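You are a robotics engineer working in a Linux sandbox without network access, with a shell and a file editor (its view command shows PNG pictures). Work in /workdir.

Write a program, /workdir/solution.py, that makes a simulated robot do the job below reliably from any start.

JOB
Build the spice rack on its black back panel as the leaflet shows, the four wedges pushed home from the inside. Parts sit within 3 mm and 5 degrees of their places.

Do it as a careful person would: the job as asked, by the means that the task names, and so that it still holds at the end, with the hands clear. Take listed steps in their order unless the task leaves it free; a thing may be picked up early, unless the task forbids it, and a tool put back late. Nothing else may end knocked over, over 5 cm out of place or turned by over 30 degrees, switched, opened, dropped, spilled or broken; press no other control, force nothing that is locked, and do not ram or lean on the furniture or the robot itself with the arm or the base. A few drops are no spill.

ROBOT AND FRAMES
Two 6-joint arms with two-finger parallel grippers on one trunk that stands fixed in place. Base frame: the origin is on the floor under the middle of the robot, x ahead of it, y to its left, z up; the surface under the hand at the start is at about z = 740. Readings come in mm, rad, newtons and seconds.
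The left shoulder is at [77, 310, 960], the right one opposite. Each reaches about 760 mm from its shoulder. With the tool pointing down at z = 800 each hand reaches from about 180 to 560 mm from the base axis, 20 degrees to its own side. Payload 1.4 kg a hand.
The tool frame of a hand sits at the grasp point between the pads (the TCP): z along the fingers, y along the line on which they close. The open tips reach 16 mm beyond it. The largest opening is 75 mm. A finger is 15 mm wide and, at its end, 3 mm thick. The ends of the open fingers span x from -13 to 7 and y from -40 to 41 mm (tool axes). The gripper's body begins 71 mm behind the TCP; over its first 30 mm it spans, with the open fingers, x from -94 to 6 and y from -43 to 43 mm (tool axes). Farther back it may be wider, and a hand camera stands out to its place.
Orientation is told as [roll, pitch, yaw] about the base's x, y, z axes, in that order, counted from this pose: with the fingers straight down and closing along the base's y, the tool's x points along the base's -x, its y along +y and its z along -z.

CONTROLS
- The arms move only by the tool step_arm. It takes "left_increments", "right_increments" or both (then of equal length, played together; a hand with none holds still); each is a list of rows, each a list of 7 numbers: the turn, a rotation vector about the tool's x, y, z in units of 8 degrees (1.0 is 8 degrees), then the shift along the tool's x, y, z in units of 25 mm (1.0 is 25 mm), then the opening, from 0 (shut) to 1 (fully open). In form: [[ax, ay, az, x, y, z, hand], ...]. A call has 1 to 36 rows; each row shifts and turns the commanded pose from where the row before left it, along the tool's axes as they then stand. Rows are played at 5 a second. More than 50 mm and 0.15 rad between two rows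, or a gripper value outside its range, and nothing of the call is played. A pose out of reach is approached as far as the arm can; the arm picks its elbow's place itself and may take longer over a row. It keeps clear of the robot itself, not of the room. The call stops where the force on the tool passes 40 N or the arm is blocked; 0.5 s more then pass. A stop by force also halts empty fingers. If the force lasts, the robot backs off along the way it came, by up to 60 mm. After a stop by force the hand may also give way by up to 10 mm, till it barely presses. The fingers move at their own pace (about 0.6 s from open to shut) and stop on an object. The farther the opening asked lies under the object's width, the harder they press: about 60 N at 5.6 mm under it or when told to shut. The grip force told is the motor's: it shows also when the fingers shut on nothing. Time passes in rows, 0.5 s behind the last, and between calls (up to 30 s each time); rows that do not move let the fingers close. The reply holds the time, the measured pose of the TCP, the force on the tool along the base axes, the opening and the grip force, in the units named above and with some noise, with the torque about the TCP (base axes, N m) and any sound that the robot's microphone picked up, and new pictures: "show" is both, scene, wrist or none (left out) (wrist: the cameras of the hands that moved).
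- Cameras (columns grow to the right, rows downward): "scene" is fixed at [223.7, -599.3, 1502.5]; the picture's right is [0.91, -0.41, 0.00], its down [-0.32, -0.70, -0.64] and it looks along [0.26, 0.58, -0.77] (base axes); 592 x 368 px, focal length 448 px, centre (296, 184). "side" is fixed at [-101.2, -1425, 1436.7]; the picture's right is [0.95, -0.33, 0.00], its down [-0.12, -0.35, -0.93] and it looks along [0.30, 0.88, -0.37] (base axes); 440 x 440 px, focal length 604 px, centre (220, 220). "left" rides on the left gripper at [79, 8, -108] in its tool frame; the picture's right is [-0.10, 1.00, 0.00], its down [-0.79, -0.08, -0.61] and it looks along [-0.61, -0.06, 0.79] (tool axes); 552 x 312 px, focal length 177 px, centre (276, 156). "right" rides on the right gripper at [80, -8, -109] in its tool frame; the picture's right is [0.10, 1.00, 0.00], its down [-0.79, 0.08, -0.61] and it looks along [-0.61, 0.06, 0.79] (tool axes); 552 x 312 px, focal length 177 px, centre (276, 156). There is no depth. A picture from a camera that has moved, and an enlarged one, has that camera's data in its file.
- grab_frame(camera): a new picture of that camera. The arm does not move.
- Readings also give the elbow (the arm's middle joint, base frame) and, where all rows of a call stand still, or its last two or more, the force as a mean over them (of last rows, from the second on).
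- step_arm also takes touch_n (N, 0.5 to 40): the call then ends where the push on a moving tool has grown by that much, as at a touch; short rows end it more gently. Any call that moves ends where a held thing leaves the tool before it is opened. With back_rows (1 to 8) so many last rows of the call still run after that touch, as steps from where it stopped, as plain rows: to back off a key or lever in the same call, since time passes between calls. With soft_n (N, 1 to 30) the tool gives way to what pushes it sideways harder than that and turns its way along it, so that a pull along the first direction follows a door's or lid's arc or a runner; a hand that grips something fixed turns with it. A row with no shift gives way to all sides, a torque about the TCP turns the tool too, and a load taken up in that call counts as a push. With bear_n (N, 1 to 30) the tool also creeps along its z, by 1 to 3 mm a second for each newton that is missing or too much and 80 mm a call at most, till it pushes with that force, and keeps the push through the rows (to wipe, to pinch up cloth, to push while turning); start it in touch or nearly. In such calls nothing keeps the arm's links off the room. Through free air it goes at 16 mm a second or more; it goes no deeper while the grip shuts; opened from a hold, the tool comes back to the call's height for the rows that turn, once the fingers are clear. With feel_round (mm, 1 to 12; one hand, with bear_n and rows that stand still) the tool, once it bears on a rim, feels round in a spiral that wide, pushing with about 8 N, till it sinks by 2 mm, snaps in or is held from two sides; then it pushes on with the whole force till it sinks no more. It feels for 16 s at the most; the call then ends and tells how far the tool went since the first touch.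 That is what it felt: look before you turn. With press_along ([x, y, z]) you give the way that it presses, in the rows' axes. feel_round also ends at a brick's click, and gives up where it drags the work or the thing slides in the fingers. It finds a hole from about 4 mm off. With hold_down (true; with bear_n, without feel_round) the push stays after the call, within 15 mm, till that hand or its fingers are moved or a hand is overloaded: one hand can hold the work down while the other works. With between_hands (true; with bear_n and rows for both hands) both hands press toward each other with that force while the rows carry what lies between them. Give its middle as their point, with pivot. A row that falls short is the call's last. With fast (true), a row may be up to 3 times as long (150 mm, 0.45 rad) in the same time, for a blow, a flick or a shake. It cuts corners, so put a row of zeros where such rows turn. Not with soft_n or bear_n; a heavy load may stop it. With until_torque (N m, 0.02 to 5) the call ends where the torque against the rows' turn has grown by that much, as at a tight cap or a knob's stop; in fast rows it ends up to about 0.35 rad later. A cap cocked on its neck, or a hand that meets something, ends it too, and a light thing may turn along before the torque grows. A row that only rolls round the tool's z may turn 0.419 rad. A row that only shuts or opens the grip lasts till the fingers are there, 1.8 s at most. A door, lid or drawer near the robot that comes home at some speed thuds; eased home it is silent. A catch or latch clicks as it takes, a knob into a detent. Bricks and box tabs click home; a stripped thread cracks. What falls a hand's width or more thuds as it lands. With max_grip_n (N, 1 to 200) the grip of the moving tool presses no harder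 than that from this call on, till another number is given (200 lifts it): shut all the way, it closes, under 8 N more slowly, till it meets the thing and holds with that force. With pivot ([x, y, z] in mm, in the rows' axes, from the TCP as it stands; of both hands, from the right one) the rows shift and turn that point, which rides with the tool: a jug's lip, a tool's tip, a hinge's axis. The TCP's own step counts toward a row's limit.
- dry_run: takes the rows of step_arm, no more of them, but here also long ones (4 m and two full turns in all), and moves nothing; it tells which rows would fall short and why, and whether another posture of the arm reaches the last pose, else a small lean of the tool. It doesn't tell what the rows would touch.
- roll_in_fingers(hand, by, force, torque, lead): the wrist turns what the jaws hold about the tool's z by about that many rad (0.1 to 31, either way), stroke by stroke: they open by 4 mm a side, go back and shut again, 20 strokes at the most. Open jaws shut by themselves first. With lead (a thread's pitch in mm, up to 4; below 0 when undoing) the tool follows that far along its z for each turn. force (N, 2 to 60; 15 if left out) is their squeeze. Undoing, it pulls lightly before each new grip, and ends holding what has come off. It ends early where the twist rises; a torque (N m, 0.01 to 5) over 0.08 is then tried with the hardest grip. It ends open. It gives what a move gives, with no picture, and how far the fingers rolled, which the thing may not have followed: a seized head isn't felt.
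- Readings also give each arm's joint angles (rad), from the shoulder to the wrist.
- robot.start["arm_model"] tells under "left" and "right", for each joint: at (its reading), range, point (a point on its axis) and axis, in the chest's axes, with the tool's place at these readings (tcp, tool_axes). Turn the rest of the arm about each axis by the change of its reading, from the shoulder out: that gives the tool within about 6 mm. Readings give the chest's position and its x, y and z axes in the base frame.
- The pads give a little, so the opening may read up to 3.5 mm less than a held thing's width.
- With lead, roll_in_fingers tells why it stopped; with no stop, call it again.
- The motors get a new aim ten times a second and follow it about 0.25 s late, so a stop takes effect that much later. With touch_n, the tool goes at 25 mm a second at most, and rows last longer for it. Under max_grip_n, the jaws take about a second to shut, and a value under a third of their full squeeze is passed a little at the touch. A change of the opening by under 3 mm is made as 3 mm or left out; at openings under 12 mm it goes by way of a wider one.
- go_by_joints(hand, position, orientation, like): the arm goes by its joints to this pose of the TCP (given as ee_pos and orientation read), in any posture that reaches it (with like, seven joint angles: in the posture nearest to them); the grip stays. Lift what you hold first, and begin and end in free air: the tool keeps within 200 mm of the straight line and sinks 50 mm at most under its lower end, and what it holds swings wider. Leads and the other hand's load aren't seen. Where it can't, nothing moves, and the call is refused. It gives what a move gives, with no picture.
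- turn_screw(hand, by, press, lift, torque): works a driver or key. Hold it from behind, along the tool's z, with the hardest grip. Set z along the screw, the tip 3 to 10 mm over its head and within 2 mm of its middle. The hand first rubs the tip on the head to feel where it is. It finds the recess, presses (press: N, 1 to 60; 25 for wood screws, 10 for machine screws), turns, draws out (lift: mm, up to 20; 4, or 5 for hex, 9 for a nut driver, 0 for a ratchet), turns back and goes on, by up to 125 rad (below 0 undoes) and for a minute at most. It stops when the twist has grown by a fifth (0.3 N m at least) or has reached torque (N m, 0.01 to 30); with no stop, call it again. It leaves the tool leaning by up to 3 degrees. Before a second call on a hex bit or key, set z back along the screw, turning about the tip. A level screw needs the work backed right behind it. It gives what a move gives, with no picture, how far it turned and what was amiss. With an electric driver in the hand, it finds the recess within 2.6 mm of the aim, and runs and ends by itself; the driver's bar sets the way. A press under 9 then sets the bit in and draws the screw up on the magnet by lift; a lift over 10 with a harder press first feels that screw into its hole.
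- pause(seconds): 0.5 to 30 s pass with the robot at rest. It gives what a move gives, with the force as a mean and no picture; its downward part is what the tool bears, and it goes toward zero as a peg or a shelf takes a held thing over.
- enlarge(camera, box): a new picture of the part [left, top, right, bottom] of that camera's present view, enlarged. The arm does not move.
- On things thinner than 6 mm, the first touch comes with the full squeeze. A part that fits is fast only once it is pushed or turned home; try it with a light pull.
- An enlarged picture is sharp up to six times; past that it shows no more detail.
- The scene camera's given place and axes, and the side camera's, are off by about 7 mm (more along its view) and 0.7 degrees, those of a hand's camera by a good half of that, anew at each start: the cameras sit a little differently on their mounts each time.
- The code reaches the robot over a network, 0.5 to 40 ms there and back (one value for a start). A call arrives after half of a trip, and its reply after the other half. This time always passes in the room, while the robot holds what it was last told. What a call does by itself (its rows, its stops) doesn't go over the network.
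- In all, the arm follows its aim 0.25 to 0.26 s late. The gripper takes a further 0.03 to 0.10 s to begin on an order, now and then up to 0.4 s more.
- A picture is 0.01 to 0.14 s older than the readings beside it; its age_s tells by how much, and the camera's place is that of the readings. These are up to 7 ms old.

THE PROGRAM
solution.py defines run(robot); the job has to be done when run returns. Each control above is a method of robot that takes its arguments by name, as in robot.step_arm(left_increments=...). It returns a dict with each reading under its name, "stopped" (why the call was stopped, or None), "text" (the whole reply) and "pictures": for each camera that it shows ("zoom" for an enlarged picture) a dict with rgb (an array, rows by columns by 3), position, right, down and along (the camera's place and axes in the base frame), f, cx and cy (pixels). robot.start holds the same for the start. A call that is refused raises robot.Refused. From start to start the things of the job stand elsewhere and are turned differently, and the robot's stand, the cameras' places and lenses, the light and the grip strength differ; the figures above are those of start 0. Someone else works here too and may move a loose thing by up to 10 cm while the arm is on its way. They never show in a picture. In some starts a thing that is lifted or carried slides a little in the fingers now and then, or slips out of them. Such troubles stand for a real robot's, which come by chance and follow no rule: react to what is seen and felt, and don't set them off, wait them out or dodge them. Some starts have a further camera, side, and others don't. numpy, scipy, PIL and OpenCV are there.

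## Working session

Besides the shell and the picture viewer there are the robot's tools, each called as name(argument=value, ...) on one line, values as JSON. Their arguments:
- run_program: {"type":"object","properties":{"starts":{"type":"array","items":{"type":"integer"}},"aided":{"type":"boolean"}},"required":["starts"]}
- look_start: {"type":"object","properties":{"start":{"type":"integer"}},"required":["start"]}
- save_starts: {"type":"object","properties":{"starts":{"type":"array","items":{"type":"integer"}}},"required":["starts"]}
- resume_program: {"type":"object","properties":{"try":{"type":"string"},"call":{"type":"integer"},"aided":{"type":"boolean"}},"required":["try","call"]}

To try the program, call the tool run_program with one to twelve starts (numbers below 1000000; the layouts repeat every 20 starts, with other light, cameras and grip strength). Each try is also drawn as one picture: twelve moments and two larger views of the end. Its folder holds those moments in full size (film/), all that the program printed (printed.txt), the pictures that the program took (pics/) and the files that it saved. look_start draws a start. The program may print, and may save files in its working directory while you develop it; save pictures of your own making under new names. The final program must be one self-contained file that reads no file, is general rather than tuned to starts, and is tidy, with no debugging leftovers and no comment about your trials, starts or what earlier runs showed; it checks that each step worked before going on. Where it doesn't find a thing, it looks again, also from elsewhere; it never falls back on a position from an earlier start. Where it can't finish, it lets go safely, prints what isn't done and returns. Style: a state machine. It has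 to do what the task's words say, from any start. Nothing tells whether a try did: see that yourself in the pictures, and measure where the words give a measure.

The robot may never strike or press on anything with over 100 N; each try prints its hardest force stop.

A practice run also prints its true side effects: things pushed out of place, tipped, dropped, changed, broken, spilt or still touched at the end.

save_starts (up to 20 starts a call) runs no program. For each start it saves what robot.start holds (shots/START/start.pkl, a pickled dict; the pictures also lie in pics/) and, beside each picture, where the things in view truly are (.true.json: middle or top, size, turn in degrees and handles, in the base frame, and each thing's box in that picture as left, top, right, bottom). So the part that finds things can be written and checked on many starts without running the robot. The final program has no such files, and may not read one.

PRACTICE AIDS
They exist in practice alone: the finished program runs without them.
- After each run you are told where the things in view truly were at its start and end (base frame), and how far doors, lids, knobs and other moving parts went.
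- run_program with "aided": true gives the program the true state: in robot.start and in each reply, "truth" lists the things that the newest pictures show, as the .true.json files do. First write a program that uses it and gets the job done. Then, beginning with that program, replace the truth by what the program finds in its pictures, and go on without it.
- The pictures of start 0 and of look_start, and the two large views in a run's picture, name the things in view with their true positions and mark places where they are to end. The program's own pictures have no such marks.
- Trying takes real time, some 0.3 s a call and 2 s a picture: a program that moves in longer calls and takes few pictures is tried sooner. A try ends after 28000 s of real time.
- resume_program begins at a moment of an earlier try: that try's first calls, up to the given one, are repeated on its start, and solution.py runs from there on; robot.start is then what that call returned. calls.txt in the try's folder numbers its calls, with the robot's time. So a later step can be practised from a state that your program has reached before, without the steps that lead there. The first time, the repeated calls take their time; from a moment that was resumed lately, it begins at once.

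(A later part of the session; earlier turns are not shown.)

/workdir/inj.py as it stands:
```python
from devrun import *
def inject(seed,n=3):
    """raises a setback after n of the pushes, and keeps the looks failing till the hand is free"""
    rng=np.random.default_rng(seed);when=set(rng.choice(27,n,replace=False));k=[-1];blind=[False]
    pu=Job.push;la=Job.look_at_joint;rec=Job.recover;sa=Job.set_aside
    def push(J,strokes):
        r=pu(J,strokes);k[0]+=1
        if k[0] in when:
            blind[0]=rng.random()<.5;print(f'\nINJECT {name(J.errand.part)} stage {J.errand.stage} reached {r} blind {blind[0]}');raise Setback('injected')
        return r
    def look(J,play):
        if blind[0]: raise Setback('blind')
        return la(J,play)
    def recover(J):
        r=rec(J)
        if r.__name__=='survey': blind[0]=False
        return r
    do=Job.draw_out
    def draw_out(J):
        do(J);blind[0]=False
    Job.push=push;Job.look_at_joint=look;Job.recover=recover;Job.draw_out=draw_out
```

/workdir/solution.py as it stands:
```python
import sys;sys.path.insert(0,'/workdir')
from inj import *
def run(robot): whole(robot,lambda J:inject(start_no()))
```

```bash
cat /tmp/bash_jobs.1000/81d9f97efb9c/stdout
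```

```text
0 66s Lra>(396,340,180)4t8 Rra>(440,-396,180)5t8 Rba>(402,-28,-89)2t10 Lsi1t8 Lsi3t24 Rsh1t8 Rsh1t8 Ldi1t8 Rra1t8 Lra2t16 Rwe>(360,-280,89)4t8 Rwe1t4 Lwe>(360,200,-90)6t24 Lwe2t4 Lwe>(440,340,180)6t32 Lwe2t8 Rwe>(440,-372,59)8t44 Rwe2t4
1 42s Lra>(408,308,0)4t8 Lra>(440,360,0)6t16 Rba>(376,-80,-89)2t0 Lsi1t8 Lsi5t32 Rsh1t8 Rsh1t8 Ldi1t8 Lra1t8 Lra2t16 Rwe1t4 Lwe1t8 Rwe1t8 Lwe>(360,200,-90)9t38 Lwe3t12
2 56s Lra>(544,348,0)5t8 Rra>(544,-368,15)5t8 Rba>(402,-28,89)3t20 Lsi>(304,232,75)5t8 Lsi1t8 Lsi>(268,-40,-90)5t8 Rsi1t8 Rsh1t8 Rsh1t8 Ldi1t16 Rra1t8 Lra1t8 Lwe1t8 Rwe1t4 Rwe2t0 Lwe>(360,200,-90)6t32 Lwe2t8
3 71s Lra>(296,244,59)5t8 Rba>(402,-28,-89)2t10 Lsi1t8 Lsi3t24 Rsh1t8 Rsh1t8 Ldi1t8 Lra1t8 Rra1t8 Lwe2t0 Rwe>(360,-360,-90)4t8 Rwe1t4 Lwe>(280,-200,119)6t24 Rwe1t8 Rwe>(280,200,89)6t16 Lwe2t8
4 94s Rra>(528,-360,180)4t8 Rra>(300,228,75)8t16 Rwe>(292,-372,119)4t8 Rba>(402,-28,-89)2t10 Lsi1t8 Lsi3t24 Rsh1t8 Rsh1t8 Ldi1t8 Rra1t8 Lra2t16 Rwe1t4 Lwe1t8 Rwe>(440,-360,119)7t32s16 Rwe1t8 Lwe>(360,200,-90)8t32 Lwe2t8
5 92s Lra>(440,340,180)4t8 Rra>(440,-392,180)4t8 Rba>(402,-28,89)2t10 Lsi>(401,-7,-90)5t8 Rsi2t16 Lsi>(268,-120,-90)5t8 Rsi1t8 Rsh1t8 Rsh1t16 Ldi1t16 Rra1t8 Lra1t8 Rwe1t8 Lwe>(268,-40,-90)8t38 Rwe1t8 Lwe>(360,200,-90)9t38s-16 Lwe2t4 Rwe>(292,200,59)13t44s-48 Lwe2t8
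6 79s Lra>(280,224,-105)5t8 Rra>(360,-376,0)5t8 Lwe>(388,340,-149)4t8 Rba>(402,-28,-89)2t10 Lsi1t8 Lsi3t24 Rsh1t8 Rsh1t8 Ldi1t8 Rra1t8 Rra2t16 Lwe1t8 Rwe2t12 Lwe3t8 Lwe>(280,116,-120)5t8 Rwe1t8
7 59s Rra>(336,-296,-59)5t16 Rba>(402,-28,-89)2t10 Lsi1t8 Lsi3t24 Rsh1t8 Rsh1t8 Ldi1t8 Rra1t8 Lra6t16 Lwe2t4 Lwe2t12 Rwe>(360,-280,89)4t8 Rwe1t4 Rwe>(360,-280,89)5t8 Rwe1t8
8 74s Rra>(340,244,-120)6t32 Rra>(336,-296,119)5t16 Rba>(402,-28,-89)2t10 Lsi1t8 Lsi3t24 Rsh1t8 Rsh1t8 Ldi1t8 Rra1t8 Lra2t16 Rwe1t8 Lwe1t8 Rwe>(360,-280,89)4t8 Rwe1t8 Lwe>(360,280,119)10t0 Lwe2t8
9 71s Rra>(440,-400,180)5t8 Lra>(268,-200,-90)6t16 Rba>(402,-28,-89)2t10 Lsi1t8 Lsi3t24 Rsh1t8 Rsh1t8 Ldi1t8 Rra1t8 Rra1t8 Rwe1t8 Lwe1t8 Lwe>(268,-40,-90)7t38 Rwe2t8 Rwe>(360,200,-149)8t32s32 Lwe2t8
10 52s Rra>(360,-408,180)18t0 Lsi1t8 Lsi2t16 Rsh1t8 Rsh1t8 Ldi1t8 Rra1t0 Lra>(256,204,-105)14t0 Rra2t8 Rwe1t8 Rwe1t8 Lwe4t16 Lwe>(360,340,180)10t0 Lwe1t8
11 53s Lra>(440,344,180)4t8 Rra>(272,204,-90)5t16 Rba>(376,-80,-89)2t10 Lsi1t8 Lsi5t32 Rsh1t8 Rsh1t8 Ldi1t8 Lra1t8 Rra1t16 Rwe1t8 Lwe2t4 Lwe>(284,124,-90)4t8 Rwe1t8 Rwe>(360,120,-149)6t24 Lwe2t12
12 57s Lra>(340,244,59)5t8 Rra>(440,-332,180)5t8 Rba>(402,-28,-89)2t10 Lsi1t8 Lsi3t24 Rsh1t8 Rsh1t8 Ldi1t8 Rra1t8 Lra2t16 Lwe1t8 Rwe1t8 Rwe>(360,-280,89)4t8 Rwe2t8 Lwe>(360,280,-90)7t16 Lwe2t8
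13 86s Lra>(340,244,59)5t8 Rra>(440,-392,0)5t16 Rwe>(360,-324,150)4t4 Rba>(402,-28,-89)2t10 Lsi1t8 Lsi3t24 Rsh1t8 Rsh1t8 Ldi1t8 Rra1t8 Lra2t16 Rwe1t8 Rwe>(284,200,89)5t16 Lwe1t8 Lwe>(268,-40,-90)5t8 Rwe2t8 Lwe>(360,200,-90)9t32s32 Lwe2t8
14 64s Rra>(452,-388,0)4t8 Rba>(402,-28,-89)2t10 Lsi1t8 Lsi3t24 Rsh1t8 Rsh1t8 Ldi1t8 Rra1t8 Rra1t8 Lwe1t8 Rwe>(360,-360,-90)4t8 Rwe1t4 Lwe6t16 Lwe>(280,160,-120)12t16 Rwe2t12
15 64s Lra>(460,340,0)5t16 Rba>(402,-28,-89)2t10 Lsi1t8 Lsi3t24 Rsh1t8 Rsh1t8 Ldi1t8 Lra1t8 Rra2t16 Lwe1t8 Rwe3t0 Lwe>(360,280,-90)5t0 Lwe2t8 Rwe>(360,-280,89)5t16 Rwe1t8
16 73s Lra>(496,340,0)4t8 Rra>(336,-296,119)6t16 Rba>(402,-28,-89)2t10 Lsi1t8 Lsi3t24 Rsh1t8 Rsh1t8 Ldi1t8 Rra1t8 Lra1t16 Lwe1t8 Rwe2t0 Rwe2t0 Lwe>(360,280,-90)5t8 Lwe2t8
17 51s Rra>(440,-344,0)5t8 Rba>(402,-28,-89)2t10 Lsi1t8 Lsi3t24 Rsh1t8 Rsh1t8 Ldi1t8 Rra1t8 Rra2t16 Lwe1t8 Rwe1t4 Rwe1t8 Lwe2t8
18 78s Lra>(352,228,59)4t8 Rra>(376,-376,180)6t16 Rwe>(292,-280,119)10t16 Rba>(376,-80,-89)2t10 Lsi1t8 Lsi5t32 Rsh1t8 Rsh1t8 Ldi1t8 Rra1t8 Lra2t16 Rwe1t8 Rwe1t8 Lwe2t4 Lwe>(520,308,89)7t32 Lwe2t12
19 82s Lra>(268,200,89)6t8 Rra>(336,-296,119)5t16 Rba>(402,-28,-89)2t10 Lsi1t8 Lsi3t24 Rsh1t8 Rsh1t8 Ldi1t8 Rra1t8 Rra2t16 NOWATCH Rwe1t8 Lwe2t4 Rwe>(360,-280,89)5t8 Rwe1t8 Lwe>(360,280,-90)5t0 Lwe2t8
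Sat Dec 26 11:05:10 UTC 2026
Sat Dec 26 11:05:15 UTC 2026
```

```bash
cd /workdir; grep -h "choose.* side" runs/042_*/log.txt | cut -c1-110 | awk '{print $3,$4,$5,$6,$7,$8,$9,$(NF-3),$(NF-2),$(NF-1),$NF}' | sort | uniq -c | sort -rn | head -30; grep -h "choose.* side" runs/04[03]_*/log.txt | cut -c1-110 | awk '{print $3,$4,$5,$6,$7,$8,$9}' | sort | uniq -c | sort -rn | head -30
```

```text
      3 left side u-20 turn0 tilt8 cost 1.1 210|0) SLOT (-100 0|90)
      3 left side u-20 turn0 tilt24 cost 2.7 155|0) SLOT (100 0|90)
      2 left side u-20 turn0 tilt8 cost 1.0 210|0) SLOT (-100 0|90)
      2 left side u-20 turn0 tilt8 cost 1.0 210|-0) SLOT (-100 0|90)
      2 left side u-20 turn0 tilt24 cost 2.7 155|-0) SLOT (100 0|90)
      1 left side u-20 turn0 tilt8 cost 1.1 209|0) SLOT (-100 0|90)
      1 left side u-20 turn0 tilt8 cost 1.1 160|0) SLOT (-100 0|90)
      1 left side u-20 turn0 tilt8 cost 1.0 212|-0) SLOT (-100 0|90)
      1 left side u-20 turn0 tilt8 cost 1.0 211|-0) SLOT (-100 0|90)
      1 left side u-20 turn0 tilt8 cost 1.0 209|-0) SLOT (-100 0|90)
      1 left side u-20 turn0 tilt32 cost 4.7 104|0) SLOT (100 0|90)
      1 left side u-20 turn0 tilt24 cost 2.8 155|0) SLOT (100 0|90)
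      1 left side u-20 turn0 tilt24 cost 2.8 155|-0) SLOT (100 0|90)
      1 left side u-20 turn0 tilt24 cost 2.6 156|-0) SLOT (100 0|90)
      1 left side u-20 turn0 tilt24 cost 2.6 155|0) SLOT (100 0|90)
      1 left side u-20 turn0 tilt24 cost 2.6 154|-0) SLOT (100 0|90)
      1 left side u-20 turn0 tilt16 cost 1.7 157|-0) SLOT (100 0|90)
     13 left side u-20 turn0 tilt8 cost 1.0
      7 left side u-20 turn0 tilt24 cost 2.6
      5 left side u-20 turn0 tilt8 cost 1.1
      5 left side u-20 turn0 tilt8 cost 0.5
      4 left side u-20 turn0 tilt24 cost 2.7
      2 right side u-20 turn0 tilt32 cost 4.3
      2 left side u-20 turn0 tilt8 cost 4.8
      2 left side u-20 turn0 tilt8 cost 4.6
      2 left side u-20 turn0 tilt24 cost 2.5
      2 left side u-20 turn0 tilt16 cost 4.8
      1 right side u45 turn180 tilt16 cost 3.8
      1 right side u20 turn180 tilt8 cost 1.8
      1 right side u20 turn180 tilt8 cost 1.0
      1 right side u20 turn180 tilt8 cost 0.5
      1 right side u20 turn180 tilt24 cost 3.4
      1 right side u20 turn180 tilt16 cost 1.7
      1 right side u0 turn180 tilt8 cost 3.5
      1 right side u-20 turn0 tilt8 cost 0.5
      1 right side u-20 turn0 tilt32 cost 5.1
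      1 right side u-20 turn0 tilt32 cost 5.0
      1 left side u20 turn180 tilt8 cost 1.1
      1 left side u20 turn180 tilt0 cost 1.3
      1 left side u0 turn0 tilt24 cost 3.9
      1 left side u-20 turn0 tilt8 cost 5.0
      1 left side u-20 turn0 tilt8 cost 4.7
      1 left side u-20 turn0 tilt24 cost 2.8
```

```bash
cd /workdir; cp -r src src_044; cp whole.py solution.py; cat whole.py
```

```text
import sys;sys.path.insert(0,'/workdir')
from devrun import *
def run(robot): whole(robot)
```

run_program(starts=[168,169,170,171,172,173,174,175,176,177,178,179])

```text
start 168: the program ran to its end; ended at 842 s after 942 calls; force stops 0; side effects: none; picture: runs/044_start168/film.png
truly, at the start (base frame, mm): spice rack back middle [519.0, -20.0, 746.0], turned -87.0 degrees; birch side panel middle [500.0, 210.0, 795.0], turned 0.0 degrees; white shelf strip middle [500.0, -215.0, 776.0], turned 0.0 degrees; oak guard rail middle [362.0, 146.0, 744.0], turned -88.0 degrees; walnut wedge middle [297.0, 280.0, 751.0], turned -127.0 degrees; walnut wedge middle [657.0, 348.0, 751.0], turned 94.0 degrees; birch side panel middle [500.0, 155.0, 795.0], turned 0.0 degrees; white shelf strip middle [500.0, -270.0, 776.0], turned 0.0 degrees; oak guard rail middle [299.0, -182.0, 744.0], turned -88.0 degrees; walnut wedge middle [502.0, -362.0, 751.0], turned -11.0 degrees; walnut wedge middle [482.0, -427.0, 751.0], turned 142.0 degrees; black divider middle [500.0, 265.0, 776.0], turned 0.0 degrees; green rocker switch middle [360.0, 510.0, 760.0], turned -90.0 degrees; white rocker switch middle [440.0, 510.0, 760.0], turned -90.0 degrees; clear fuse cover middle [335.0, 630.0, 752.0], turned -90.0 degrees; yellow rocker switch middle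 [520.0, 510.0, 760.0], turned -90.0 degrees
truly, at the end (base frame, mm): spice rack back middle [398.0, -35.0, 746.0], turned -91.0 degrees; birch side panel middle [400.0, 65.0, 790.0], turned -1.0 degrees; white shelf strip middle [413.0, -35.0, 782.0], turned 89.0 degrees; oak guard rail middle [367.0, -34.0, 817.0], turned 89.0 degrees; walnut wedge middle [367.0, 66.0, 832.0], turned 89.0 degrees; walnut wedge middle [458.0, 65.0, 832.0], turned 89.0 degrees; birch side panel middle [397.0, -135.0, 790.0], turned -1.0 degrees; white shelf strip middle [323.0, -34.0, 782.0], turned 89.0 degrees; oak guard rail middle [456.0, -36.0, 816.0], turned -91.0 degrees; walnut wedge middle [365.0, -134.0, 832.0], turned -91.0 degrees; walnut wedge middle [455.0, -136.0, 832.0], turned -91.0 degrees; black divider middle [368.0, -35.0, 782.0], turned -1.0 degrees; green rocker switch middle [360.0, 510.0, 760.0], turned -90.0 degrees; blue plug middle [297.0, -521.0, 747.0], turned 0.0 degrees; blue plug middle [342.0, -521.0, 747.0], turned 0.0 degrees; green plug middle [382.0, -521.0, 747.0], turned 0.0 degrees
back_offs 0 again 0 | END c942 11 mounted; real 31 min cpu 230 s

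start 169: the program ran to its end; ended at 932 s after 983 calls; force stops 0; side effects: none; picture: runs/044_start169/film.png
truly, at the start (base frame, mm): spice rack back middle [524.0, -26.0, 746.0], turned -91.0 degrees; birch side panel middle [500.0, 210.0, 795.0], turned 0.0 degrees; white shelf strip middle [500.0, -215.0, 776.0], turned 0.0 degrees; oak guard rail middle [331.0, 78.0, 744.0], turned -82.0 degrees; walnut wedge middle [408.0, 336.0, 751.0], turned -141.0 degrees; walnut wedge middle [675.0, 216.0, 751.0], turned -42.0 degrees; birch side panel middle [500.0, 155.0, 795.0], turned 0.0 degrees; white shelf strip middle [500.0, -270.0, 776.0], turned 0.0 degrees; oak guard rail middle [334.0, -193.0, 744.0], turned -85.0 degrees; walnut wedge middle [616.0, -366.0, 751.0], turned 86.0 degrees; walnut wedge middle [440.0, -343.0, 751.0], turned 156.0 degrees; black divider middle [500.0, 265.0, 776.0], turned 0.0 degrees; blue plug middle [297.0, -521.0, 747.0], turned 0.0 degrees; blue plug middle [342.0, -521.0, 747.0], turned 0.0 degrees; green plug middle [382.0, -521.0, 747.0], turned 0.0 degrees; green plug middle [427.0, -521.0, 747.0], turned 0.0 degrees
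truly, at the end (base frame, mm): spice rack back middle [404.0, -66.0, 746.0], turned -85.0 degrees; birch side panel middle [395.0, 33.0, 790.0], turned 5.0 degrees; white shelf strip middle [419.0, -65.0, 782.0], turned 95.0 degrees; oak guard rail middle [372.0, -69.0, 816.0], turned -85.0 degrees; walnut wedge middle [363.0, 30.0, 832.0], turned 94.0 degrees; walnut wedge middle [470.0, -162.0, 832.0], turned -86.0 degrees; birch side panel middle [412.0, -166.0, 790.0], turned 5.0 degrees; white shelf strip middle [329.0, -72.0, 782.0], turned 95.0 degrees; oak guard rail middle [461.0, -62.0, 816.0], turned -85.0 degrees; walnut wedge middle [453.0, 39.0, 832.0], turned 95.0 degrees; walnut wedge middle [380.0, -170.0, 832.0], turned -85.0 degrees; black divider middle [374.0, -69.0, 782.0], turned 5.0 degrees; green rocker switch middle [360.0, 510.0, 760.0], turned -90.0 degrees; blue plug middle [297.0, -521.0, 747.0], turned 0.0 degrees; blue plug middle [342.0, -521.0, 747.0], turned 0.0 degrees; green plug middle [382.0, -521.0, 747.0], turned 0.0 degrees
back_offs 5 again 1 | END c983 11 mounted; real 34 min cpu 241 s

start 170: the program ran to its end; ended at 832 s after 902 calls; force stops 0; side effects: none; picture: runs/044_start170/film.png
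truly, at the start (base frame, mm): spice rack back middle [382.0, -19.0, 746.0], turned -89.0 degrees; birch side panel middle [400.0, 210.0, 795.0], turned 0.0 degrees; white shelf strip middle [400.0, -215.0, 776.0], turned 0.0 degrees; oak guard rail middle [226.0, 82.0, 744.0], turned -95.0 degrees; walnut wedge middle [501.0, 310.0, 751.0], turned -164.0 degrees; walnut wedge middle [210.0, 279.0, 751.0], turned 101.0 degrees; birch side panel middle [400.0, 155.0, 795.0], turned 0.0 degrees; white shelf strip middle [400.0, -270.0, 776.0], turned 0.0 degrees; oak guard rail middle [218.0, -194.0, 744.0], turned -96.0 degrees; walnut wedge middle [317.0, -353.0, 751.0], turned 88.0 degrees; walnut wedge middle [519.0, -359.0, 751.0], turned -128.0 degrees; black divider middle [400.0, 265.0, 776.0], turned 0.0 degrees; green plug middle [327.0, -521.0, 747.0], turned 0.0 degrees; green plug middle [282.0, -521.0, 747.0], turned 0.0 degrees; blue plug middle [242.0, -521.0, 747.0], turned 0.0 degrees; blue plug middle [197.0, -521.0, 747.0], turned 0.0 degrees
truly, at the end (base frame, mm): spice rack back middle [434.0, -8.0, 746.0], turned -92.0 degrees; birch side panel middle [438.0, 92.0, 790.0], turned -2.0 degrees; white shelf strip middle [360.0, -5.0, 782.0], turned 88.0 degrees; oak guard rail middle [492.0, -11.0, 816.0], turned -93.0 degrees; walnut wedge middle [407.0, 93.0, 832.0], turned 88.0 degrees; walnut wedge middle [496.0, 90.0, 832.0], turned 88.0 degrees; birch side panel middle [430.0, -108.0, 790.0], turned -2.0 degrees; white shelf strip middle [449.0, -8.0, 782.0], turned 88.0 degrees; oak guard rail middle [402.0, -7.0, 816.0], turned -92.0 degrees; walnut wedge middle [398.0, -107.0, 832.0], turned -93.0 degrees; walnut wedge middle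 [488.0, -111.0, 832.0], turned -92.0 degrees; black divider middle [405.0, -7.0, 782.0], turned -2.0 degrees; green rocker switch middle [260.0, 510.0, 760.0], turned -90.0 degrees; white rocker switch middle [340.0, 510.0, 760.0], turned -90.0 degrees; green plug middle [282.0, -521.0, 747.0], turned 0.0 degrees; green plug middle [327.0, -521.0, 747.0], turned 0.0 degrees
back_offs 0 again 0 | END c902 11 mounted; real 32 min cpu 242 s

start 171: the program ran to its end; ended at 974 s after 997 calls; force stops 0; side effects: none; picture: runs/044_start171/film.png
truly, at the start (base frame, mm): spice rack back middle [539.0, -89.0, 746.0], turned -88.0 degrees; birch side panel middle [500.0, 160.0, 795.0], turned 0.0 degrees; white shelf strip middle [500.0, -265.0, 776.0], turned 0.0 degrees; oak guard rail middle [317.0, 42.0, 744.0], turned 101.0 degrees; walnut wedge middle [337.0, 268.0, 751.0], turned 64.0 degrees; walnut wedge middle [443.0, 277.0, 751.0], turned 47.0 degrees; birch side panel middle [500.0, 105.0, 795.0], turned 0.0 degrees; white shelf strip middle [500.0, -320.0, 776.0], turned 0.0 degrees; oak guard rail middle [306.0, -230.0, 744.0], turned -95.0 degrees; walnut wedge middle [461.0, -393.0, 751.0], turned 119.0 degrees; walnut wedge middle [581.0, -406.0, 751.0], turned 99.0 degrees; black divider middle [500.0, 215.0, 776.0], turned 0.0 degrees; blue plug middle [342.0, -571.0, 747.0], turned 0.0 degrees; blue plug middle [297.0, -571.0, 747.0], turned 0.0 degrees; green plug middle [382.0, -571.0, 747.0], turned 0.0 degrees; green plug middle [427.0, -571.0, 747.0], turned 0.0 degrees
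truly, at the end (base frame, mm): spice rack back middle [374.0, -81.0, 746.0], turned -91.0 degrees; birch side panel middle [375.0, 19.0, 790.0], turned 0.0 degrees; white shelf strip middle [389.0, -81.0, 782.0], turned 90.0 degrees; oak guard rail middle [342.0, -80.0, 816.0], turned 89.0 degrees; walnut wedge middle [343.0, 20.0, 832.0], turned 89.0 degrees; walnut wedge middle [431.0, -182.0, 832.0], turned -90.0 degrees; birch side panel middle [373.0, -181.0, 790.0], turned 0.0 degrees; white shelf strip middle [299.0, -80.0, 782.0], turned 90.0 degrees; oak guard rail middle [432.0, -81.0, 816.0], turned -91.0 degrees; walnut wedge middle [341.0, -180.0, 832.0], turned -91.0 degrees; walnut wedge middle [433.0, 19.0, 832.0], turned 90.0 degrees; black divider middle [344.0, -80.0, 782.0], turned 0.0 degrees; green rocker switch middle [360.0, 460.0, 760.0], turned -90.0 degrees; white rocker switch middle [440.0, 460.0, 760.0], turned -90.0 degrees; blue plug middle [297.0, -571.0, 747.0], turned 0.0 degrees; clear fuse cover middle [335.0, 580.0, 752.0], turned -90.0 degrees
back_offs 0 again 0 | Setback: a rail is not where it was | END c997 11 mounted; real 35 min cpu 250 s

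start 172: the program ran to its end; ended at 1103 s after 1094 calls; force stops 0; side effects: none; picture: runs/044_start172/film.png
truly, at the start (base frame, mm): spice rack back middle [505.0, -33.0, 746.0], turned -80.0 degrees; birch side panel middle [500.0, 210.0, 795.0], turned 0.0 degrees; white shelf strip middle [500.0, -215.0, 776.0], turned 0.0 degrees; oak guard rail middle [329.0, 101.0, 744.0], turned -93.0 degrees; walnut wedge middle [471.0, 355.0, 751.0], turned -161.0 degrees; walnut wedge middle [597.0, 260.0, 751.0], turned -40.0 degrees; birch side panel middle [500.0, 155.0, 795.0], turned 0.0 degrees; white shelf strip middle [500.0, -270.0, 776.0], turned 0.0 degrees; oak guard rail middle [319.0, -214.0, 744.0], turned -79.0 degrees; walnut wedge middle [396.0, -394.0, 751.0], turned -58.0 degrees; walnut wedge middle [518.0, -390.0, 751.0], turned 108.0 degrees; black divider middle [500.0, 265.0, 776.0], turned 0.0 degrees; blue plug middle [297.0, -521.0, 747.0], turned 0.0 degrees; blue plug middle [342.0, -521.0, 747.0], turned 0.0 degrees; green plug middle [382.0, -521.0, 747.0], turned 0.0 degrees; green rocker switch middle [360.0, 510.0, 760.0], turned -90.0 degrees
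truly, at the end (base frame, mm): spice rack back middle [400.0, -31.0, 746.0], turned -90.0 degrees; birch side panel middle [400.0, 69.0, 790.0], turned 0.0 degrees; white shelf strip middle [415.0, -31.0, 782.0], turned 90.0 degrees; oak guard rail middle [368.0, -31.0, 817.0], turned -90.0 degrees; walnut wedge middle [368.0, 69.0, 832.0], turned 90.0 degrees; walnut wedge middle [458.0, 70.0, 832.0], turned 90.0 degrees; birch side panel middle [400.0, -131.0, 790.0], turned 0.0 degrees; white shelf strip middle [325.0, -31.0, 782.0], turned 90.0 degrees; oak guard rail middle [458.0, -31.0, 816.0], turned -90.0 degrees; walnut wedge middle [368.0, -131.0, 832.0], turned -90.0 degrees; walnut wedge middle [458.0, -131.0, 832.0], turned -90.0 degrees; black divider middle [370.0, -31.0, 782.0], turned 0.0 degrees; green rocker switch middle [360.0, 510.0, 760.0], turned -90.0 degrees; blue plug middle [297.0, -521.0, 747.0], turned 0.0 degrees; blue plug middle [342.0, -521.0, 747.0], turned 0.0 degrees; green plug middle [382.0, -521.0, 747.0], turned 0.0 degrees
back_offs 0 again 0 | Setback: a rail is not where it was | Setback: the right arm was stopped: stopped in row 4 (right hand): the held thing left the | Setback: the left arm was stopped: stopped in row 5 (left hand): the held thing left the t | END c1094 11 mounted; real 37 min cpu 295 s

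start 173: the program ran to its end; ended at 918 s after 974 calls; force stops 0; side effects: none; picture: runs/044_start173/film.png
truly, at the start (base frame, mm): spice rack back middle [542.0, -24.0, 746.0], turned -93.0 degrees; birch side panel middle [500.0, 210.0, 795.0], turned 0.0 degrees; white shelf strip middle [500.0, -215.0, 776.0], turned 0.0 degrees; oak guard rail middle [335.0, 208.0, 744.0], turned -99.0 degrees; walnut wedge middle [505.0, 336.0, 751.0], turned 36.0 degrees; walnut wedge middle [671.0, 273.0, 751.0], turned -49.0 degrees; birch side panel middle [500.0, 155.0, 795.0], turned 0.0 degrees; white shelf strip middle [500.0, -270.0, 776.0], turned 0.0 degrees; oak guard rail middle [332.0, -284.0, 744.0], turned 85.0 degrees; walnut wedge middle [437.0, -329.0, 751.0], turned -19.0 degrees; walnut wedge middle [382.0, -117.0, 751.0], turned 147.0 degrees; black divider middle [500.0, 265.0, 776.0], turned 0.0 degrees; green rocker switch middle [360.0, 510.0, 760.0], turned -90.0 degrees; white rocker switch middle [440.0, 510.0, 760.0], turned -90.0 degrees; clear fuse cover middle [335.0, 630.0, 752.0], turned -90.0 degrees; yellow rocker switch middle [520.0, 510.0, 760.0], turned -90.0 degrees
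truly, at the end (base frame, mm): spice rack back middle [403.0, -25.0, 746.0], turned -87.0 degrees; birch side panel middle [398.0, 75.0, 790.0], turned 3.0 degrees; white shelf strip middle [418.0, -24.0, 782.0], turned 92.0 degrees; oak guard rail middle [371.0, -26.0, 816.0], turned -88.0 degrees; walnut wedge middle [367.0, 74.0, 832.0], turned 93.0 degrees; walnut wedge middle [456.0, 78.0, 832.0], turned 92.0 degrees; birch side panel middle [407.0, -125.0, 790.0], turned 3.0 degrees; white shelf strip middle [328.0, -28.0, 782.0], turned 92.0 degrees; oak guard rail middle [461.0, -22.0, 816.0], turned 93.0 degrees; walnut wedge middle [465.0, -123.0, 832.0], turned -87.0 degrees; walnut wedge middle [375.0, -127.0, 832.0], turned -88.0 degrees; black divider middle [373.0, -26.0, 782.0], turned 3.0 degrees; green rocker switch middle [360.0, 510.0, 760.0], turned -90.0 degrees; blue plug middle [297.0, -521.0, 747.0], turned 0.0 degrees; blue plug middle [342.0, -521.0, 747.0], turned 0.0 degrees; green plug middle [382.0, -521.0, 747.0], turned 0.0 degrees
back_offs 0 again 0 | END c974 11 mounted; real 33 min cpu 243 s

start 174: the program ran to its end; ended at 789 s after 883 calls; force stops 0; side effects: none; picture: runs/044_start174/film.png
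truly, at the start (base frame, mm): spice rack back middle [479.0, -37.0, 746.0], turned -94.0 degrees; birch side panel middle [450.0, 210.0, 795.0], turned 0.0 degrees; white shelf strip middle [450.0, -215.0, 776.0], turned 0.0 degrees; oak guard rail middle [291.0, 88.0, 744.0], turned 92.0 degrees; walnut wedge middle [641.0, 319.0, 751.0], turned 134.0 degrees; walnut wedge middle [322.0, 354.0, 751.0], turned 131.0 degrees; birch side panel middle [450.0, 155.0, 795.0], turned 0.0 degrees; white shelf strip middle [450.0, -270.0, 776.0], turned 0.0 degrees; oak guard rail middle [260.0, -291.0, 744.0], turned -84.0 degrees; walnut wedge middle [270.0, -120.0, 751.0], turned 42.0 degrees; walnut wedge middle [344.0, -322.0, 751.0], turned -32.0 degrees; black divider middle [450.0, 265.0, 776.0], turned 0.0 degrees; green rocker switch middle [310.0, 510.0, 760.0], turned -90.0 degrees; white rocker switch middle [390.0, 510.0, 760.0], turned -90.0 degrees; clear fuse cover middle [285.0, 630.0, 752.0], turned -90.0 degrees; yellow rocker switch middle [470.0, 510.0, 760.0], turned -90.0 degrees
truly, at the end (base frame, mm): spice rack back middle [403.0, -28.0, 746.0], turned -90.0 degrees; birch side panel middle [403.0, 72.0, 790.0], turned 0.0 degrees; white shelf strip middle [418.0, -28.0, 782.0], turned 90.0 degrees; oak guard rail middle [461.0, -28.0, 816.0], turned 90.0 degrees; walnut wedge middle [460.0, -129.0, 832.0], turned -90.0 degrees; walnut wedge middle [371.0, 72.0, 832.0], turned 90.0 degrees; birch side panel middle [402.0, -128.0, 790.0], turned 0.0 degrees; white shelf strip middle [328.0, -28.0, 782.0], turned 90.0 degrees; oak guard rail middle [371.0, -28.0, 816.0], turned -90.0 degrees; walnut wedge middle [370.0, -128.0, 832.0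], turned -90.0 degrees; walnut wedge middle [461.0, 72.0, 832.0], turned 90.0 degrees; black divider middle [373.0, -28.0, 782.0], turned 0.0 degrees; green rocker switch middle [310.0, 510.0, 760.0], turned -90.0 degrees; blue plug middle [292.0, -521.0, 747.0], turned 0.0 degrees; white rocker switch middle [390.0, 510.0, 760.0], turned -90.0 degrees; green plug middle [332.0, -521.0, 747.0], turned 0.0 degrees
back_offs 0 again 0 | END c883 11 mounted; real 31 min cpu 222 s

start 175: the program ran to its end; ended at 815 s after 883 calls; force stops 0; side effects: none; picture: runs/044_start175/film.png
truly, at the start (base frame, mm): spice rack back middle [510.0, -17.0, 746.0], turned -105.0 degrees; birch side panel middle [500.0, 210.0, 795.0], turned 0.0 degrees; white shelf strip middle [500.0, -215.0, 776.0], turned 0.0 degrees; oak guard rail middle [274.0, 209.0, 744.0], turned -93.0 degrees; walnut wedge middle [354.0, 236.0, 751.0], turned -6.0 degrees; walnut wedge middle [360.0, 186.0, 751.0], turned -155.0 degrees; birch side panel middle [500.0, 155.0, 795.0], turned 0.0 degrees; white shelf strip middle [500.0, -270.0, 776.0], turned 0.0 degrees; oak guard rail middle [345.0, -180.0, 744.0], turned -90.0 degrees; walnut wedge middle [298.0, -239.0, 751.0], turned 70.0 degrees; walnut wedge middle [584.0, -418.0, 751.0], turned -37.0 degrees; black divider middle [500.0, 265.0, 776.0], turned 0.0 degrees; green rocker switch middle [360.0, 510.0, 760.0], turned -90.0 degrees; white rocker switch middle [440.0, 510.0, 760.0], turned -90.0 degrees; yellow rocker switch middle [520.0, 510.0, 760.0], turned -90.0 degrees
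truly, at the end (base frame, mm): spice rack back middle [409.0, -33.0, 746.0], turned -90.0 degrees; birch side panel middle [409.0, 67.0, 790.0], turned 0.0 degrees; white shelf strip middle [424.0, -33.0, 782.0], turned 90.0 degrees; oak guard rail middle [467.0, -33.0, 816.0], turned -90.0 degrees; walnut wedge middle [468.0, 67.0, 832.0], turned 90.0 degrees; walnut wedge middle [378.0, 68.0, 832.0], turned 90.0 degrees; birch side panel middle [408.0, -133.0, 790.0], turned 0.0 degrees; white shelf strip middle [334.0, -33.0, 782.0], turned 90.0 degrees; oak guard rail middle [377.0, -33.0, 816.0], turned -90.0 degrees; walnut wedge middle [376.0, -133.0, 832.0], turned -90.0 degrees; walnut wedge middle [466.0, -134.0, 832.0], turned -90.0 degrees; black divider middle [379.0, -33.0, 782.0], turned 0.0 degrees; green rocker switch middle [360.0, 510.0, 760.0], turned -90.0 degrees; blue plug middle [297.0, -521.0, 747.0], turned 0.0 degrees; blue plug middle [342.0, -521.0, 747.0], turned 0.0 degrees; green plug middle [382.0, -521.0, 747.0], turned 0.0 degrees
back_offs 0 again 0 | END c883 11 mounted; real 30 min cpu 210 s

start 176: the program ran to its end; ended at 860 s after 928 calls; force stops 0; side effects: none; picture: runs/044_start176/film.png
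truly, at the start (base frame, mm): spice rack back middle [543.0, -26.0, 746.0], turned -93.0 degrees; birch side panel middle [500.0, 210.0, 795.0], turned 0.0 degrees; white shelf strip middle [500.0, -215.0, 776.0], turned 0.0 degrees; oak guard rail middle [304.0, 103.0, 744.0], turned -91.0 degrees; walnut wedge middle [380.0, 252.0, 751.0], turned -40.0 degrees; walnut wedge middle [333.0, 287.0, 751.0], turned -86.0 degrees; birch side panel middle [500.0, 155.0, 795.0], turned 0.0 degrees; white shelf strip middle [500.0, -270.0, 776.0], turned 0.0 degrees; oak guard rail middle [332.0, -195.0, 744.0], turned -96.0 degrees; walnut wedge middle [495.0, -410.0, 751.0], turned 57.0 degrees; walnut wedge middle [452.0, -333.0, 751.0], turned -70.0 degrees; black divider middle [500.0, 265.0, 776.0], turned 0.0 degrees
truly, at the end (base frame, mm): spice rack back middle [406.0, -26.0, 746.0], turned -89.0 degrees; birch side panel middle [405.0, 74.0, 790.0], turned 1.0 degrees; white shelf strip middle [422.0, -26.0, 782.0], turned 90.0 degrees; oak guard rail middle [374.0, -26.0, 816.0], turned -90.0 degrees; walnut wedge middle [464.0, 75.0, 832.0], turned 90.0 degrees; walnut wedge middle [373.0, 74.0, 832.0], turned 91.0 degrees; birch side panel middle [407.0, -126.0, 790.0], turned 0.0 degrees; white shelf strip middle [332.0, -27.0, 782.0], turned 90.0 degrees; oak guard rail middle [464.0, -25.0, 816.0], turned -90.0 degrees; walnut wedge middle [465.0, -126.0, 832.0], turned -90.0 degrees; walnut wedge middle [375.0, -126.0, 832.0], turned -90.0 degrees; black divider middle [376.0, -26.0, 782.0], turned 0.0 degrees; green rocker switch middle [360.0, 510.0, 760.0], turned -90.0 degrees; blue plug middle [297.0, -521.0, 747.0], turned 0.0 degrees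; blue plug middle [342.0, -521.0, 747.0], turned 0.0 degrees; green plug middle [382.0, -521.0, 747.0], turned 0.0 degrees
back_offs 0 again 0 | END c928 11 mounted; real 31 min cpu 234 s

start 177: the program ran to its end; ended at 750 s after 848 calls; force stops 0; side effects: none; picture: runs/044_start177/film.png
truly, at the start (base frame, mm): spice rack back middle [489.0, -35.0, 746.0], turned -88.0 degrees; birch side panel middle [450.0, 210.0, 795.0], turned 0.0 degrees; white shelf strip middle [450.0, -215.0, 776.0], turned 0.0 degrees; oak guard rail middle [278.0, 103.0, 744.0], turned 73.0 degrees; walnut wedge middle [302.0, 356.0, 751.0], turned 114.0 degrees; walnut wedge middle [428.0, 334.0, 751.0], turned 162.0 degrees; birch side panel middle [450.0, 155.0, 795.0], turned 0.0 degrees; white shelf strip middle [450.0, -270.0, 776.0], turned 0.0 degrees; oak guard rail middle [260.0, -169.0, 744.0], turned -93.0 degrees; walnut wedge middle [477.0, -420.0, 751.0], turned 70.0 degrees; walnut wedge middle [385.0, -416.0, 751.0], turned -109.0 degrees; black divider middle [450.0, 265.0, 776.0], turned 0.0 degrees; green plug middle [332.0, -521.0, 747.0], turned 0.0 degrees; green plug middle [377.0, -521.0, 747.0], turned 0.0 degrees; blue plug middle [292.0, -521.0, 747.0], turned 0.0 degrees; blue plug middle [247.0, -521.0, 747.0], turned 0.0 degrees
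truly, at the end (base frame, mm): spice rack back middle [408.0, -47.0, 746.0], turned -85.0 degrees; birch side panel middle [399.0, 52.0, 790.0], turned 5.0 degrees; white shelf strip middle [423.0, -46.0, 782.0], turned 95.0 degrees; oak guard rail middle [376.0, -50.0, 816.0], turned 95.0 degrees; walnut wedge middle [456.0, 58.0, 832.0], turned 95.0 degrees; walnut wedge middle [367.0, 49.0, 832.0], turned 95.0 degrees; birch side panel middle [417.0, -147.0, 790.0], turned 5.0 degrees; white shelf strip middle [333.0, -54.0, 782.0], turned 95.0 degrees; oak guard rail middle [466.0, -42.0, 816.0], turned -85.0 degrees; walnut wedge middle [475.0, -142.0, 832.0], turned -85.0 degrees; walnut wedge middle [385.0, -150.0, 832.0], turned -85.0 degrees; black divider middle [378.0, -50.0, 782.0], turned 5.0 degrees; green rocker switch middle [310.0, 510.0, 760.0], turned -90.0 degrees; white rocker switch middle [390.0, 510.0, 760.0], turned -90.0 degrees; blue plug middle [292.0, -521.0, 747.0], turned 0.0 degrees; green plug middle [332.0, -521.0, 747.0], turned 0.0 degrees
back_offs 1 again 0 | END c848 11 mounted; real 30 min cpu 207 s

start 178: the program ran to its end; ended at 899 s after 964 calls; force stops 0; side effects: none; picture: runs/044_start178/film.png
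truly, at the start (base frame, mm): spice rack back middle [509.0, -72.0, 746.0], turned -91.0 degrees; birch side panel middle [500.0, 160.0, 795.0], turned 0.0 degrees; white shelf strip middle [500.0, -265.0, 776.0], turned 0.0 degrees; oak guard rail middle [311.0, 48.0, 744.0], turned -102.0 degrees; walnut wedge middle [678.0, 206.0, 751.0], turned -8.0 degrees; walnut wedge middle [475.0, 281.0, 751.0], turned -76.0 degrees; birch side panel middle [500.0, 105.0, 795.0], turned 0.0 degrees; white shelf strip middle [500.0, -320.0, 776.0], turned 0.0 degrees; oak guard rail middle [321.0, -261.0, 744.0], turned -92.0 degrees; walnut wedge middle [419.0, -420.0, 751.0], turned -159.0 degrees; walnut wedge middle [426.0, -235.0, 751.0], turned 166.0 degrees; black divider middle [500.0, 215.0, 776.0], turned 0.0 degrees; green rocker switch middle [360.0, 460.0, 760.0], turned -90.0 degrees; white rocker switch middle [440.0, 460.0, 760.0], turned -90.0 degrees
truly, at the end (base frame, mm): spice rack back middle [373.0, -85.0, 746.0], turned -90.0 degrees; birch side panel middle [373.0, 16.0, 790.0], turned 0.0 degrees; white shelf strip middle [388.0, -84.0, 782.0], turned 90.0 degrees; oak guard rail middle [431.0, -84.0, 816.0], turned -90.0 degrees; walnut wedge middle [430.0, 17.0, 832.0], turned 91.0 degrees; walnut wedge middle [340.0, 15.0, 832.0], turned 90.0 degrees; birch side panel middle [374.0, -184.0, 790.0], turned 0.0 degrees; white shelf strip middle [298.0, -85.0, 782.0], turned 90.0 degrees; oak guard rail middle [341.0, -85.0, 816.0], turned -90.0 degrees; walnut wedge middle [432.0, -185.0, 832.0], turned -90.0 degrees; walnut wedge middle [342.0, -185.0, 832.0], turned -90.0 degrees; black divider middle [343.0, -84.0, 782.0], turned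 0.0 degrees; green rocker switch middle [360.0, 460.0, 760.0], turned -90.0 degrees; white rocker switch middle [440.0, 460.0, 760.0], turned -90.0 degrees; blue plug middle [297.0, -571.0, 747.0], turned 0.0 degrees; blue plug middle [342.0, -571.0, 747.0], turned 0.0 degrees
back_offs 0 again 0 | Setback: a rail lies otherwise than was thought | END c964 11 mounted; real 33 min cpu 241 s

start 179: the program ran to its end; ended at 1002 s after 1044 calls; force stops 0; side effects: none; picture: runs/044_start179/film.png
truly, at the start (base frame, mm): spice rack back middle [486.0, -11.0, 746.0], turned -91.0 degrees; birch side panel middle [500.0, 210.0, 795.0], turned 0.0 degrees; white shelf strip middle [500.0, -215.0, 776.0], turned 0.0 degrees; oak guard rail middle [338.0, 120.0, 744.0], turned 89.0 degrees; walnut wedge middle [345.0, 278.0, 751.0], turned -7.0 degrees; walnut wedge middle [406.0, 323.0, 751.0], turned -71.0 degrees; birch side panel middle [500.0, 155.0, 795.0], turned 0.0 degrees; white shelf strip middle [500.0, -270.0, 776.0], turned 0.0 degrees; oak guard rail middle [323.0, -168.0, 744.0], turned -92.0 degrees; walnut wedge middle [472.0, -373.0, 751.0], turned 100.0 degrees; walnut wedge middle [522.0, -355.0, 751.0], turned -28.0 degrees; black divider middle [500.0, 265.0, 776.0], turned 0.0 degrees; blue plug middle [342.0, -521.0, 747.0], turned 0.0 degrees; green plug middle [382.0, -521.0, 747.0], turned 0.0 degrees; blue plug middle [297.0, -521.0, 747.0], turned 0.0 degrees; green plug middle [427.0, -521.0, 747.0], turned 0.0 degrees
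truly, at the end (base frame, mm): spice rack back middle [409.0, -37.0, 746.0], turned -92.0 degrees; birch side panel middle [412.0, 63.0, 790.0], turned -2.0 degrees; white shelf strip middle [424.0, -38.0, 782.0], turned 88.0 degrees; oak guard rail middle [466.0, -39.0, 816.0], turned 88.0 degrees; walnut wedge middle [470.0, 61.0, 832.0], turned 88.0 degrees; walnut wedge middle [380.0, 65.0, 832.0], turned 88.0 degrees; birch side panel middle [404.0, -137.0, 790.0], turned -2.0 degrees; white shelf strip middle [334.0, -35.0, 782.0], turned 88.0 degrees; oak guard rail middle [377.0, -36.0, 816.0], turned -92.0 degrees; walnut wedge middle [462.0, -140.0, 832.0], turned -92.0 degrees; walnut wedge middle [372.0, -137.0, 832.0], turned -92.0 degrees; black divider middle [378.0, -36.0, 782.0], turned -2.0 degrees; green rocker switch middle [360.0, 510.0, 760.0], turned -90.0 degrees; blue plug middle [297.0, -521.0, 747.0], turned 0.0 degrees; blue plug middle [342.0, -521.0, 747.0], turned 0.0 degrees; green plug middle [382.0, -521.0, 747.0], turned 0.0 degrees
back_offs 1 again 1 | END c1044 11 mounted; real 37 min cpu 266 s
```

```bash
cd /workdir; tail -n 45 runs/044_start169/log.txt | cut -c1-420; echo; grep -n "choose\|survey" runs/044_start170/log.txt | cut -c1-200
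```

```text
 insert0 c597 home*3 L83(0.94)[1.3 -0.3 28.8|4.0 -0.4 63.0] Fz0 push[1.4 -1.4 23.9|4.2 -1.9 58.3][-4.4 0.5 23.3|-1.0 1.3 61.4][-3.6 0.2 20.9|-2.5 0.8 42.6] L84(0.90)[-0.9 0.0 21.3|0.3 -0.6 43.8] Fz-1 ->1
 insert1 c627 home*4 L85(0.89)[-0.6 0.0 22.0|-0.4 0.1 29.8] Fz-2 push[4.9 -0.5 22.5|4.9 -1.4 19.2][-2.8 -0.6 20.4|-2.8 0.1 22.6][0.4 -0.5 20.3|0.4 -0.7 19.9][-0.3 -0.8 22.2|-0.3 -0.4 19.5] L86(0.84)[-0.5 -0.0 22.5|-0.5 0.1 18.9] Fz-2 ->2
 insert2 c647 push[1.9 -0.6 0.3|1.9 -0.7 -3.1] L87(0.91)[-0.2 0.6 0.2|-0.2 0.6 0.2] Fz9 ->3
 release c654 L88(0.86) off 0.4
choose 2s left wedge u-18 turn180 tilt8 cost 1.3 from (408 336|-142) SLOT (-101 -32|180)
 pick_up c663 L89(1.00) L90(0.94) L91(0.99 wedge 1.0/1.9) line_up c677 L92(0.91 wedge 1.4/1.5) eyes 1 mirror 1 feel_bed c681 td(-0.1 -1N) td(3.1 6N) td(4.5 8N) L93(0.94) trim -0.8
 insert0 c688 home*3 L95(0.98)[-32.8 -1.1 2.1] Fz0 push[-26.8 -1.7 1.6][-26.7 1.3 1.9][-21.9 0.9 2.4][-14.6 0.2 1.6] L96(0.95 -side)[-16.2 -0.1 2.7] Fz-0 ->1
 insert1 c701 push[2.7 0.6 1.2] L97(1.00 -side)[0.8 0.9 1.7] Fz3 ->2
 release c704 L98(0.98 back 3.2/0.2) off 0.7
choose 3s right wedge u-18 turn180 tilt8 cost 1.3 from (440 -342|156) SLOT (101 -32|0)
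 pick_up c709 L99(0.80) L100(0.76) L101(1.00 rival+23 wedge 1.1/3.2) line_up c724 L102(1.00) eyes 1 mirror 1 feel_bed c728 td(-1.0 -1N) td(3.9 6N) L103(0.95) trim 0.4
 insert0 c734 home*6 L104(1.00)[-36.7 -3.5 0.5] Fz1 push[-29.2 -3.5 0.7][-26.5 1.6 1.7][-23.7 1.4 0.7][-14.4 -0.2 0.6] L105(1.00)[-15.2 -0.0 1.5] Fz0 ->1
 insert1 c748 push[-3.1 0.9 0.5] L106(1.00 back 7.6/0.6)[-12.2 -0.5 1.0] Fz6 ->1 push[-0.1 4.3 1.5][2.8 -0.1 1.2][3.2 0.8 1.5] L107(0.95 back 12.7/1.4)[-11.0 -0.6 1.2] Fz3 ->1
 back_off c756
 insert1 c756 push[-5.1 1.6 0.2] L108(1.00 back 4.2/0.9)[-10.5 -0.5 0.5] Fz6 ->1 push[0.7 4.4 0.9][3.9 1.1 0.8][3.7 2.1 1.5] L109(0.95 back 10.9/1.8)[-8.7 -0.7 0.9] Fz0 ->1
 back_off c764
 insert1 c764 push[-6.0 0.7 -0.1] L110(1.00)[-8.3 -0.4 0.1] Fz4 ->1 push[-5.3 1.4 0.2][-3.2 -1.3 -0.1][-2.5 -0.5 0.4] L111(1.00)[-4.3 -0.4 0.6] Fz2 ->1
 back_off c772
 release c772 L112(1.00 back 5.7/0.8) off 4.0
choose 0s right wedge u-18 turn180 tilt8 cost 0.9 from (380 -166|-85) SLOT (101 -32|0)
 take_hold_again c777 L113(0.89) L114(0.92) L115(0.88) L116(1.00)
 insert1 c792 push[5.4 0.3 1.4] L117(1.00 back 3.4/0.3)[1.3 -0.6 1.7] Fz1 ->2
 release c795 L118(1.00) off 0.2
choose 10s left wedge u-18 turn0 tilt32 cost 7.2 from (676 215|-43) to (288 116|-90)
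 pick_up c800 L119(0.83) L120(0.85) L121(1.00) put_down c819 L122(1.00) td(1.6 2N) td(3.4 22N) L123(0.91)
choose 3s right wedge u-18 turn180 tilt8 cost 1.7 from (287 114|-91) SLOT (101 58|0)
 pick_up c831 L124(0.94) L125(0.88) L126(1.00 rival+20 wedge 0.9/3.1) line_up c849 L127(1.00) eyes 1 mirror 1 feel_bed c853 td(-0.7 2N) td(4.3 6N) L128(0.96) trim 0.7
 insert0 c860 home*3 L130(1.00)[-33.1 -2.3 1.3] Fz-1 push[-26.9 -2.0 1.6][-26.9 2.4 3.0][-22.1 0.9 1.0][-14.0 0.5 0.9] L131(1.00)[-15.8 -0.3 1.2] Fz-1 ->1
 insert1 c873 push[-6.3 0.1 -0.1] L132(0.91 back 3.4/0.6)[-11.0 -0.1 0.2] Fz0 ->1 push[-8.3 1.7 -0.3][-7.2 -1.3 -0.7][-6.7 -0.1 -0.2] L133(0.95 -divider)[-8.9 -0.1 -0.3] Fz1 ->1
 back_off c881
 insert1 c881 push[-7.4 0.6 -1.0] L134(1.00 -divider)[-7.5 -0.1 -0.6] Fz1 ->1 push[-5.3 1.5 -0.6][-3.4 -1.4 -0.7][-2.7 -0.2 -0.5] L135(1.00 -divider)[-3.4 -0.4 -0.3] Fz-2 ->1
 back_off c889
 insert1 c889 push[-0.4 0.2 -0.7] L136(1.00 -divider)[0.3 -0.4 0.0] Fz-1 ->2
 release c892 L137(1.00 back 4.1/0.8) off 0.4
choose 6s right wedge u-15 turn180 tilt32 slew32 cost 13.2 from (616 -365|85) to (308 200|-120)
 pick_up c897 L138(0.98) L139(1.00) L140(0.95 wedge 4.9/1.1) put_down c914 L141(0.98) td(-0.3 2N) td(1.9 6N) td(4.4 9N) L142(0.86)
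choose 2s left wedge u-18 turn180 tilt12 cost 3.5 from (308 203|-120) SLOT (-101 58|180)
 pick_up c927 L143(0.96) L144(1.00) L145(1.00 wedge 1.4/1.6) line_up c940 L146(0.82 wedge 1.3/1.9) eyes 1 mirror 1 feel_bed c944 td(-2.3 -0N) td(3.3 1N) L147(0.78) trim 0.4
 insert0 c949 home*2 L148(0.98)[-34.0 -1.1 0.9] Fz0 push[-28.1 -1.7 1.9][-27.1 1.7 1.4][-24.0 1.2 2.1][-14.2 0.2 0.5] L149(0.90)[-15.2 -0.1 0.5] Fz-0 ->1
 insert1 c959 push[3.2 -0.3 0.1] L150(1.00)[1.2 0.2 1.3] Fz-0 ->2
 release c962 L151(1.00 back 2.9/0.3) off 0.5
choose 0s
 inspect c967 L152(0.96 rival+29) off 1.6 1.5 0.6 0.6 0.6 1.1 1.3 0.5 1.0 1.9 0.7 L153(0.97) off 0.4 0.5 1.5 0.4 0.4 0.7 0.5 0.1 0.4 1.0 0.2
 finish c982The spice rack is built.
END c983 11 mounted; real 34 min cpu 241 s

2: survey c4 278s ba 2.9/-0.2 si 2.4/-0.2 sh 1.5/-0.2 ra 1.9/0.0 we 2.6/-1.5 we 3.0/-0.0 si 2.1/-0.2 sh 1.4/-0.1 ra 1.1/-0.6 we 1.9/-1.0 we 1.1/0.2 di 2.3/-0.2
3:choose 24s right rail u80 turn0 tilt0 cost 15.3 from (219 -193|83) to (256 -352|-75)
5:choose 8s left side u-20 turn0 tilt8 cost 1.0 from (402 212|-0) SLOT (-100 0|90)
10:choose 2s left side u-20 turn0 tilt16 cost 1.7 from (402 157|-0) SLOT (100 0|90)
15:choose 1s right shelf u-48 turn0 tilt8 cost 0.8 from (400 -213|-0) SLOT (0 -75|180)
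21:choose 1s right shelf u-48 turn0 tilt8 cost 0.8 from (400 -268|-0) SLOT (0 15|180)
27:choose 2s left divider u0 turn0 tilt8 cost 0.9 from (402 266|-0) SLOT (0 -30|90)
33:choose 3s right rail u-30 turn0 tilt8 cost 1.4 from (257 -353|-75) SLOT (0 -32|180)
39:choose 7s left rail u55 turn180 tilt38 cost 11.9 from (227 84|85) SLOT (0 58|180)
45:choose 4s right wedge u-18 turn180 tilt8 cost 1.2 from (317 -351|88) SLOT (101 -32|0)
50:choose 3s left wedge u-18 turn180 tilt16 cost 4.5 from (504 311|-166) SLOT (-101 -32|180)
55:choose 11s right wedge u-15 turn180 tilt24 slew-16 cost 6.0 from (519 -358|-128) to (472 -348|-150)
57:choose 4s right wedge u-18 turn180 tilt8 cost 1.6 from (473 -349|-151) SLOT (101 58|0)
62:choose 12s left wedge u-18 turn180 tilt-10 cost 13.2 from (212 282|101) to (280 120|90)
64:choose 2s left wedge u-20 turn180 tilt20 cost 7.1 from (280 121|90) SLOT (-101 58|180)
69:choose 0s
```

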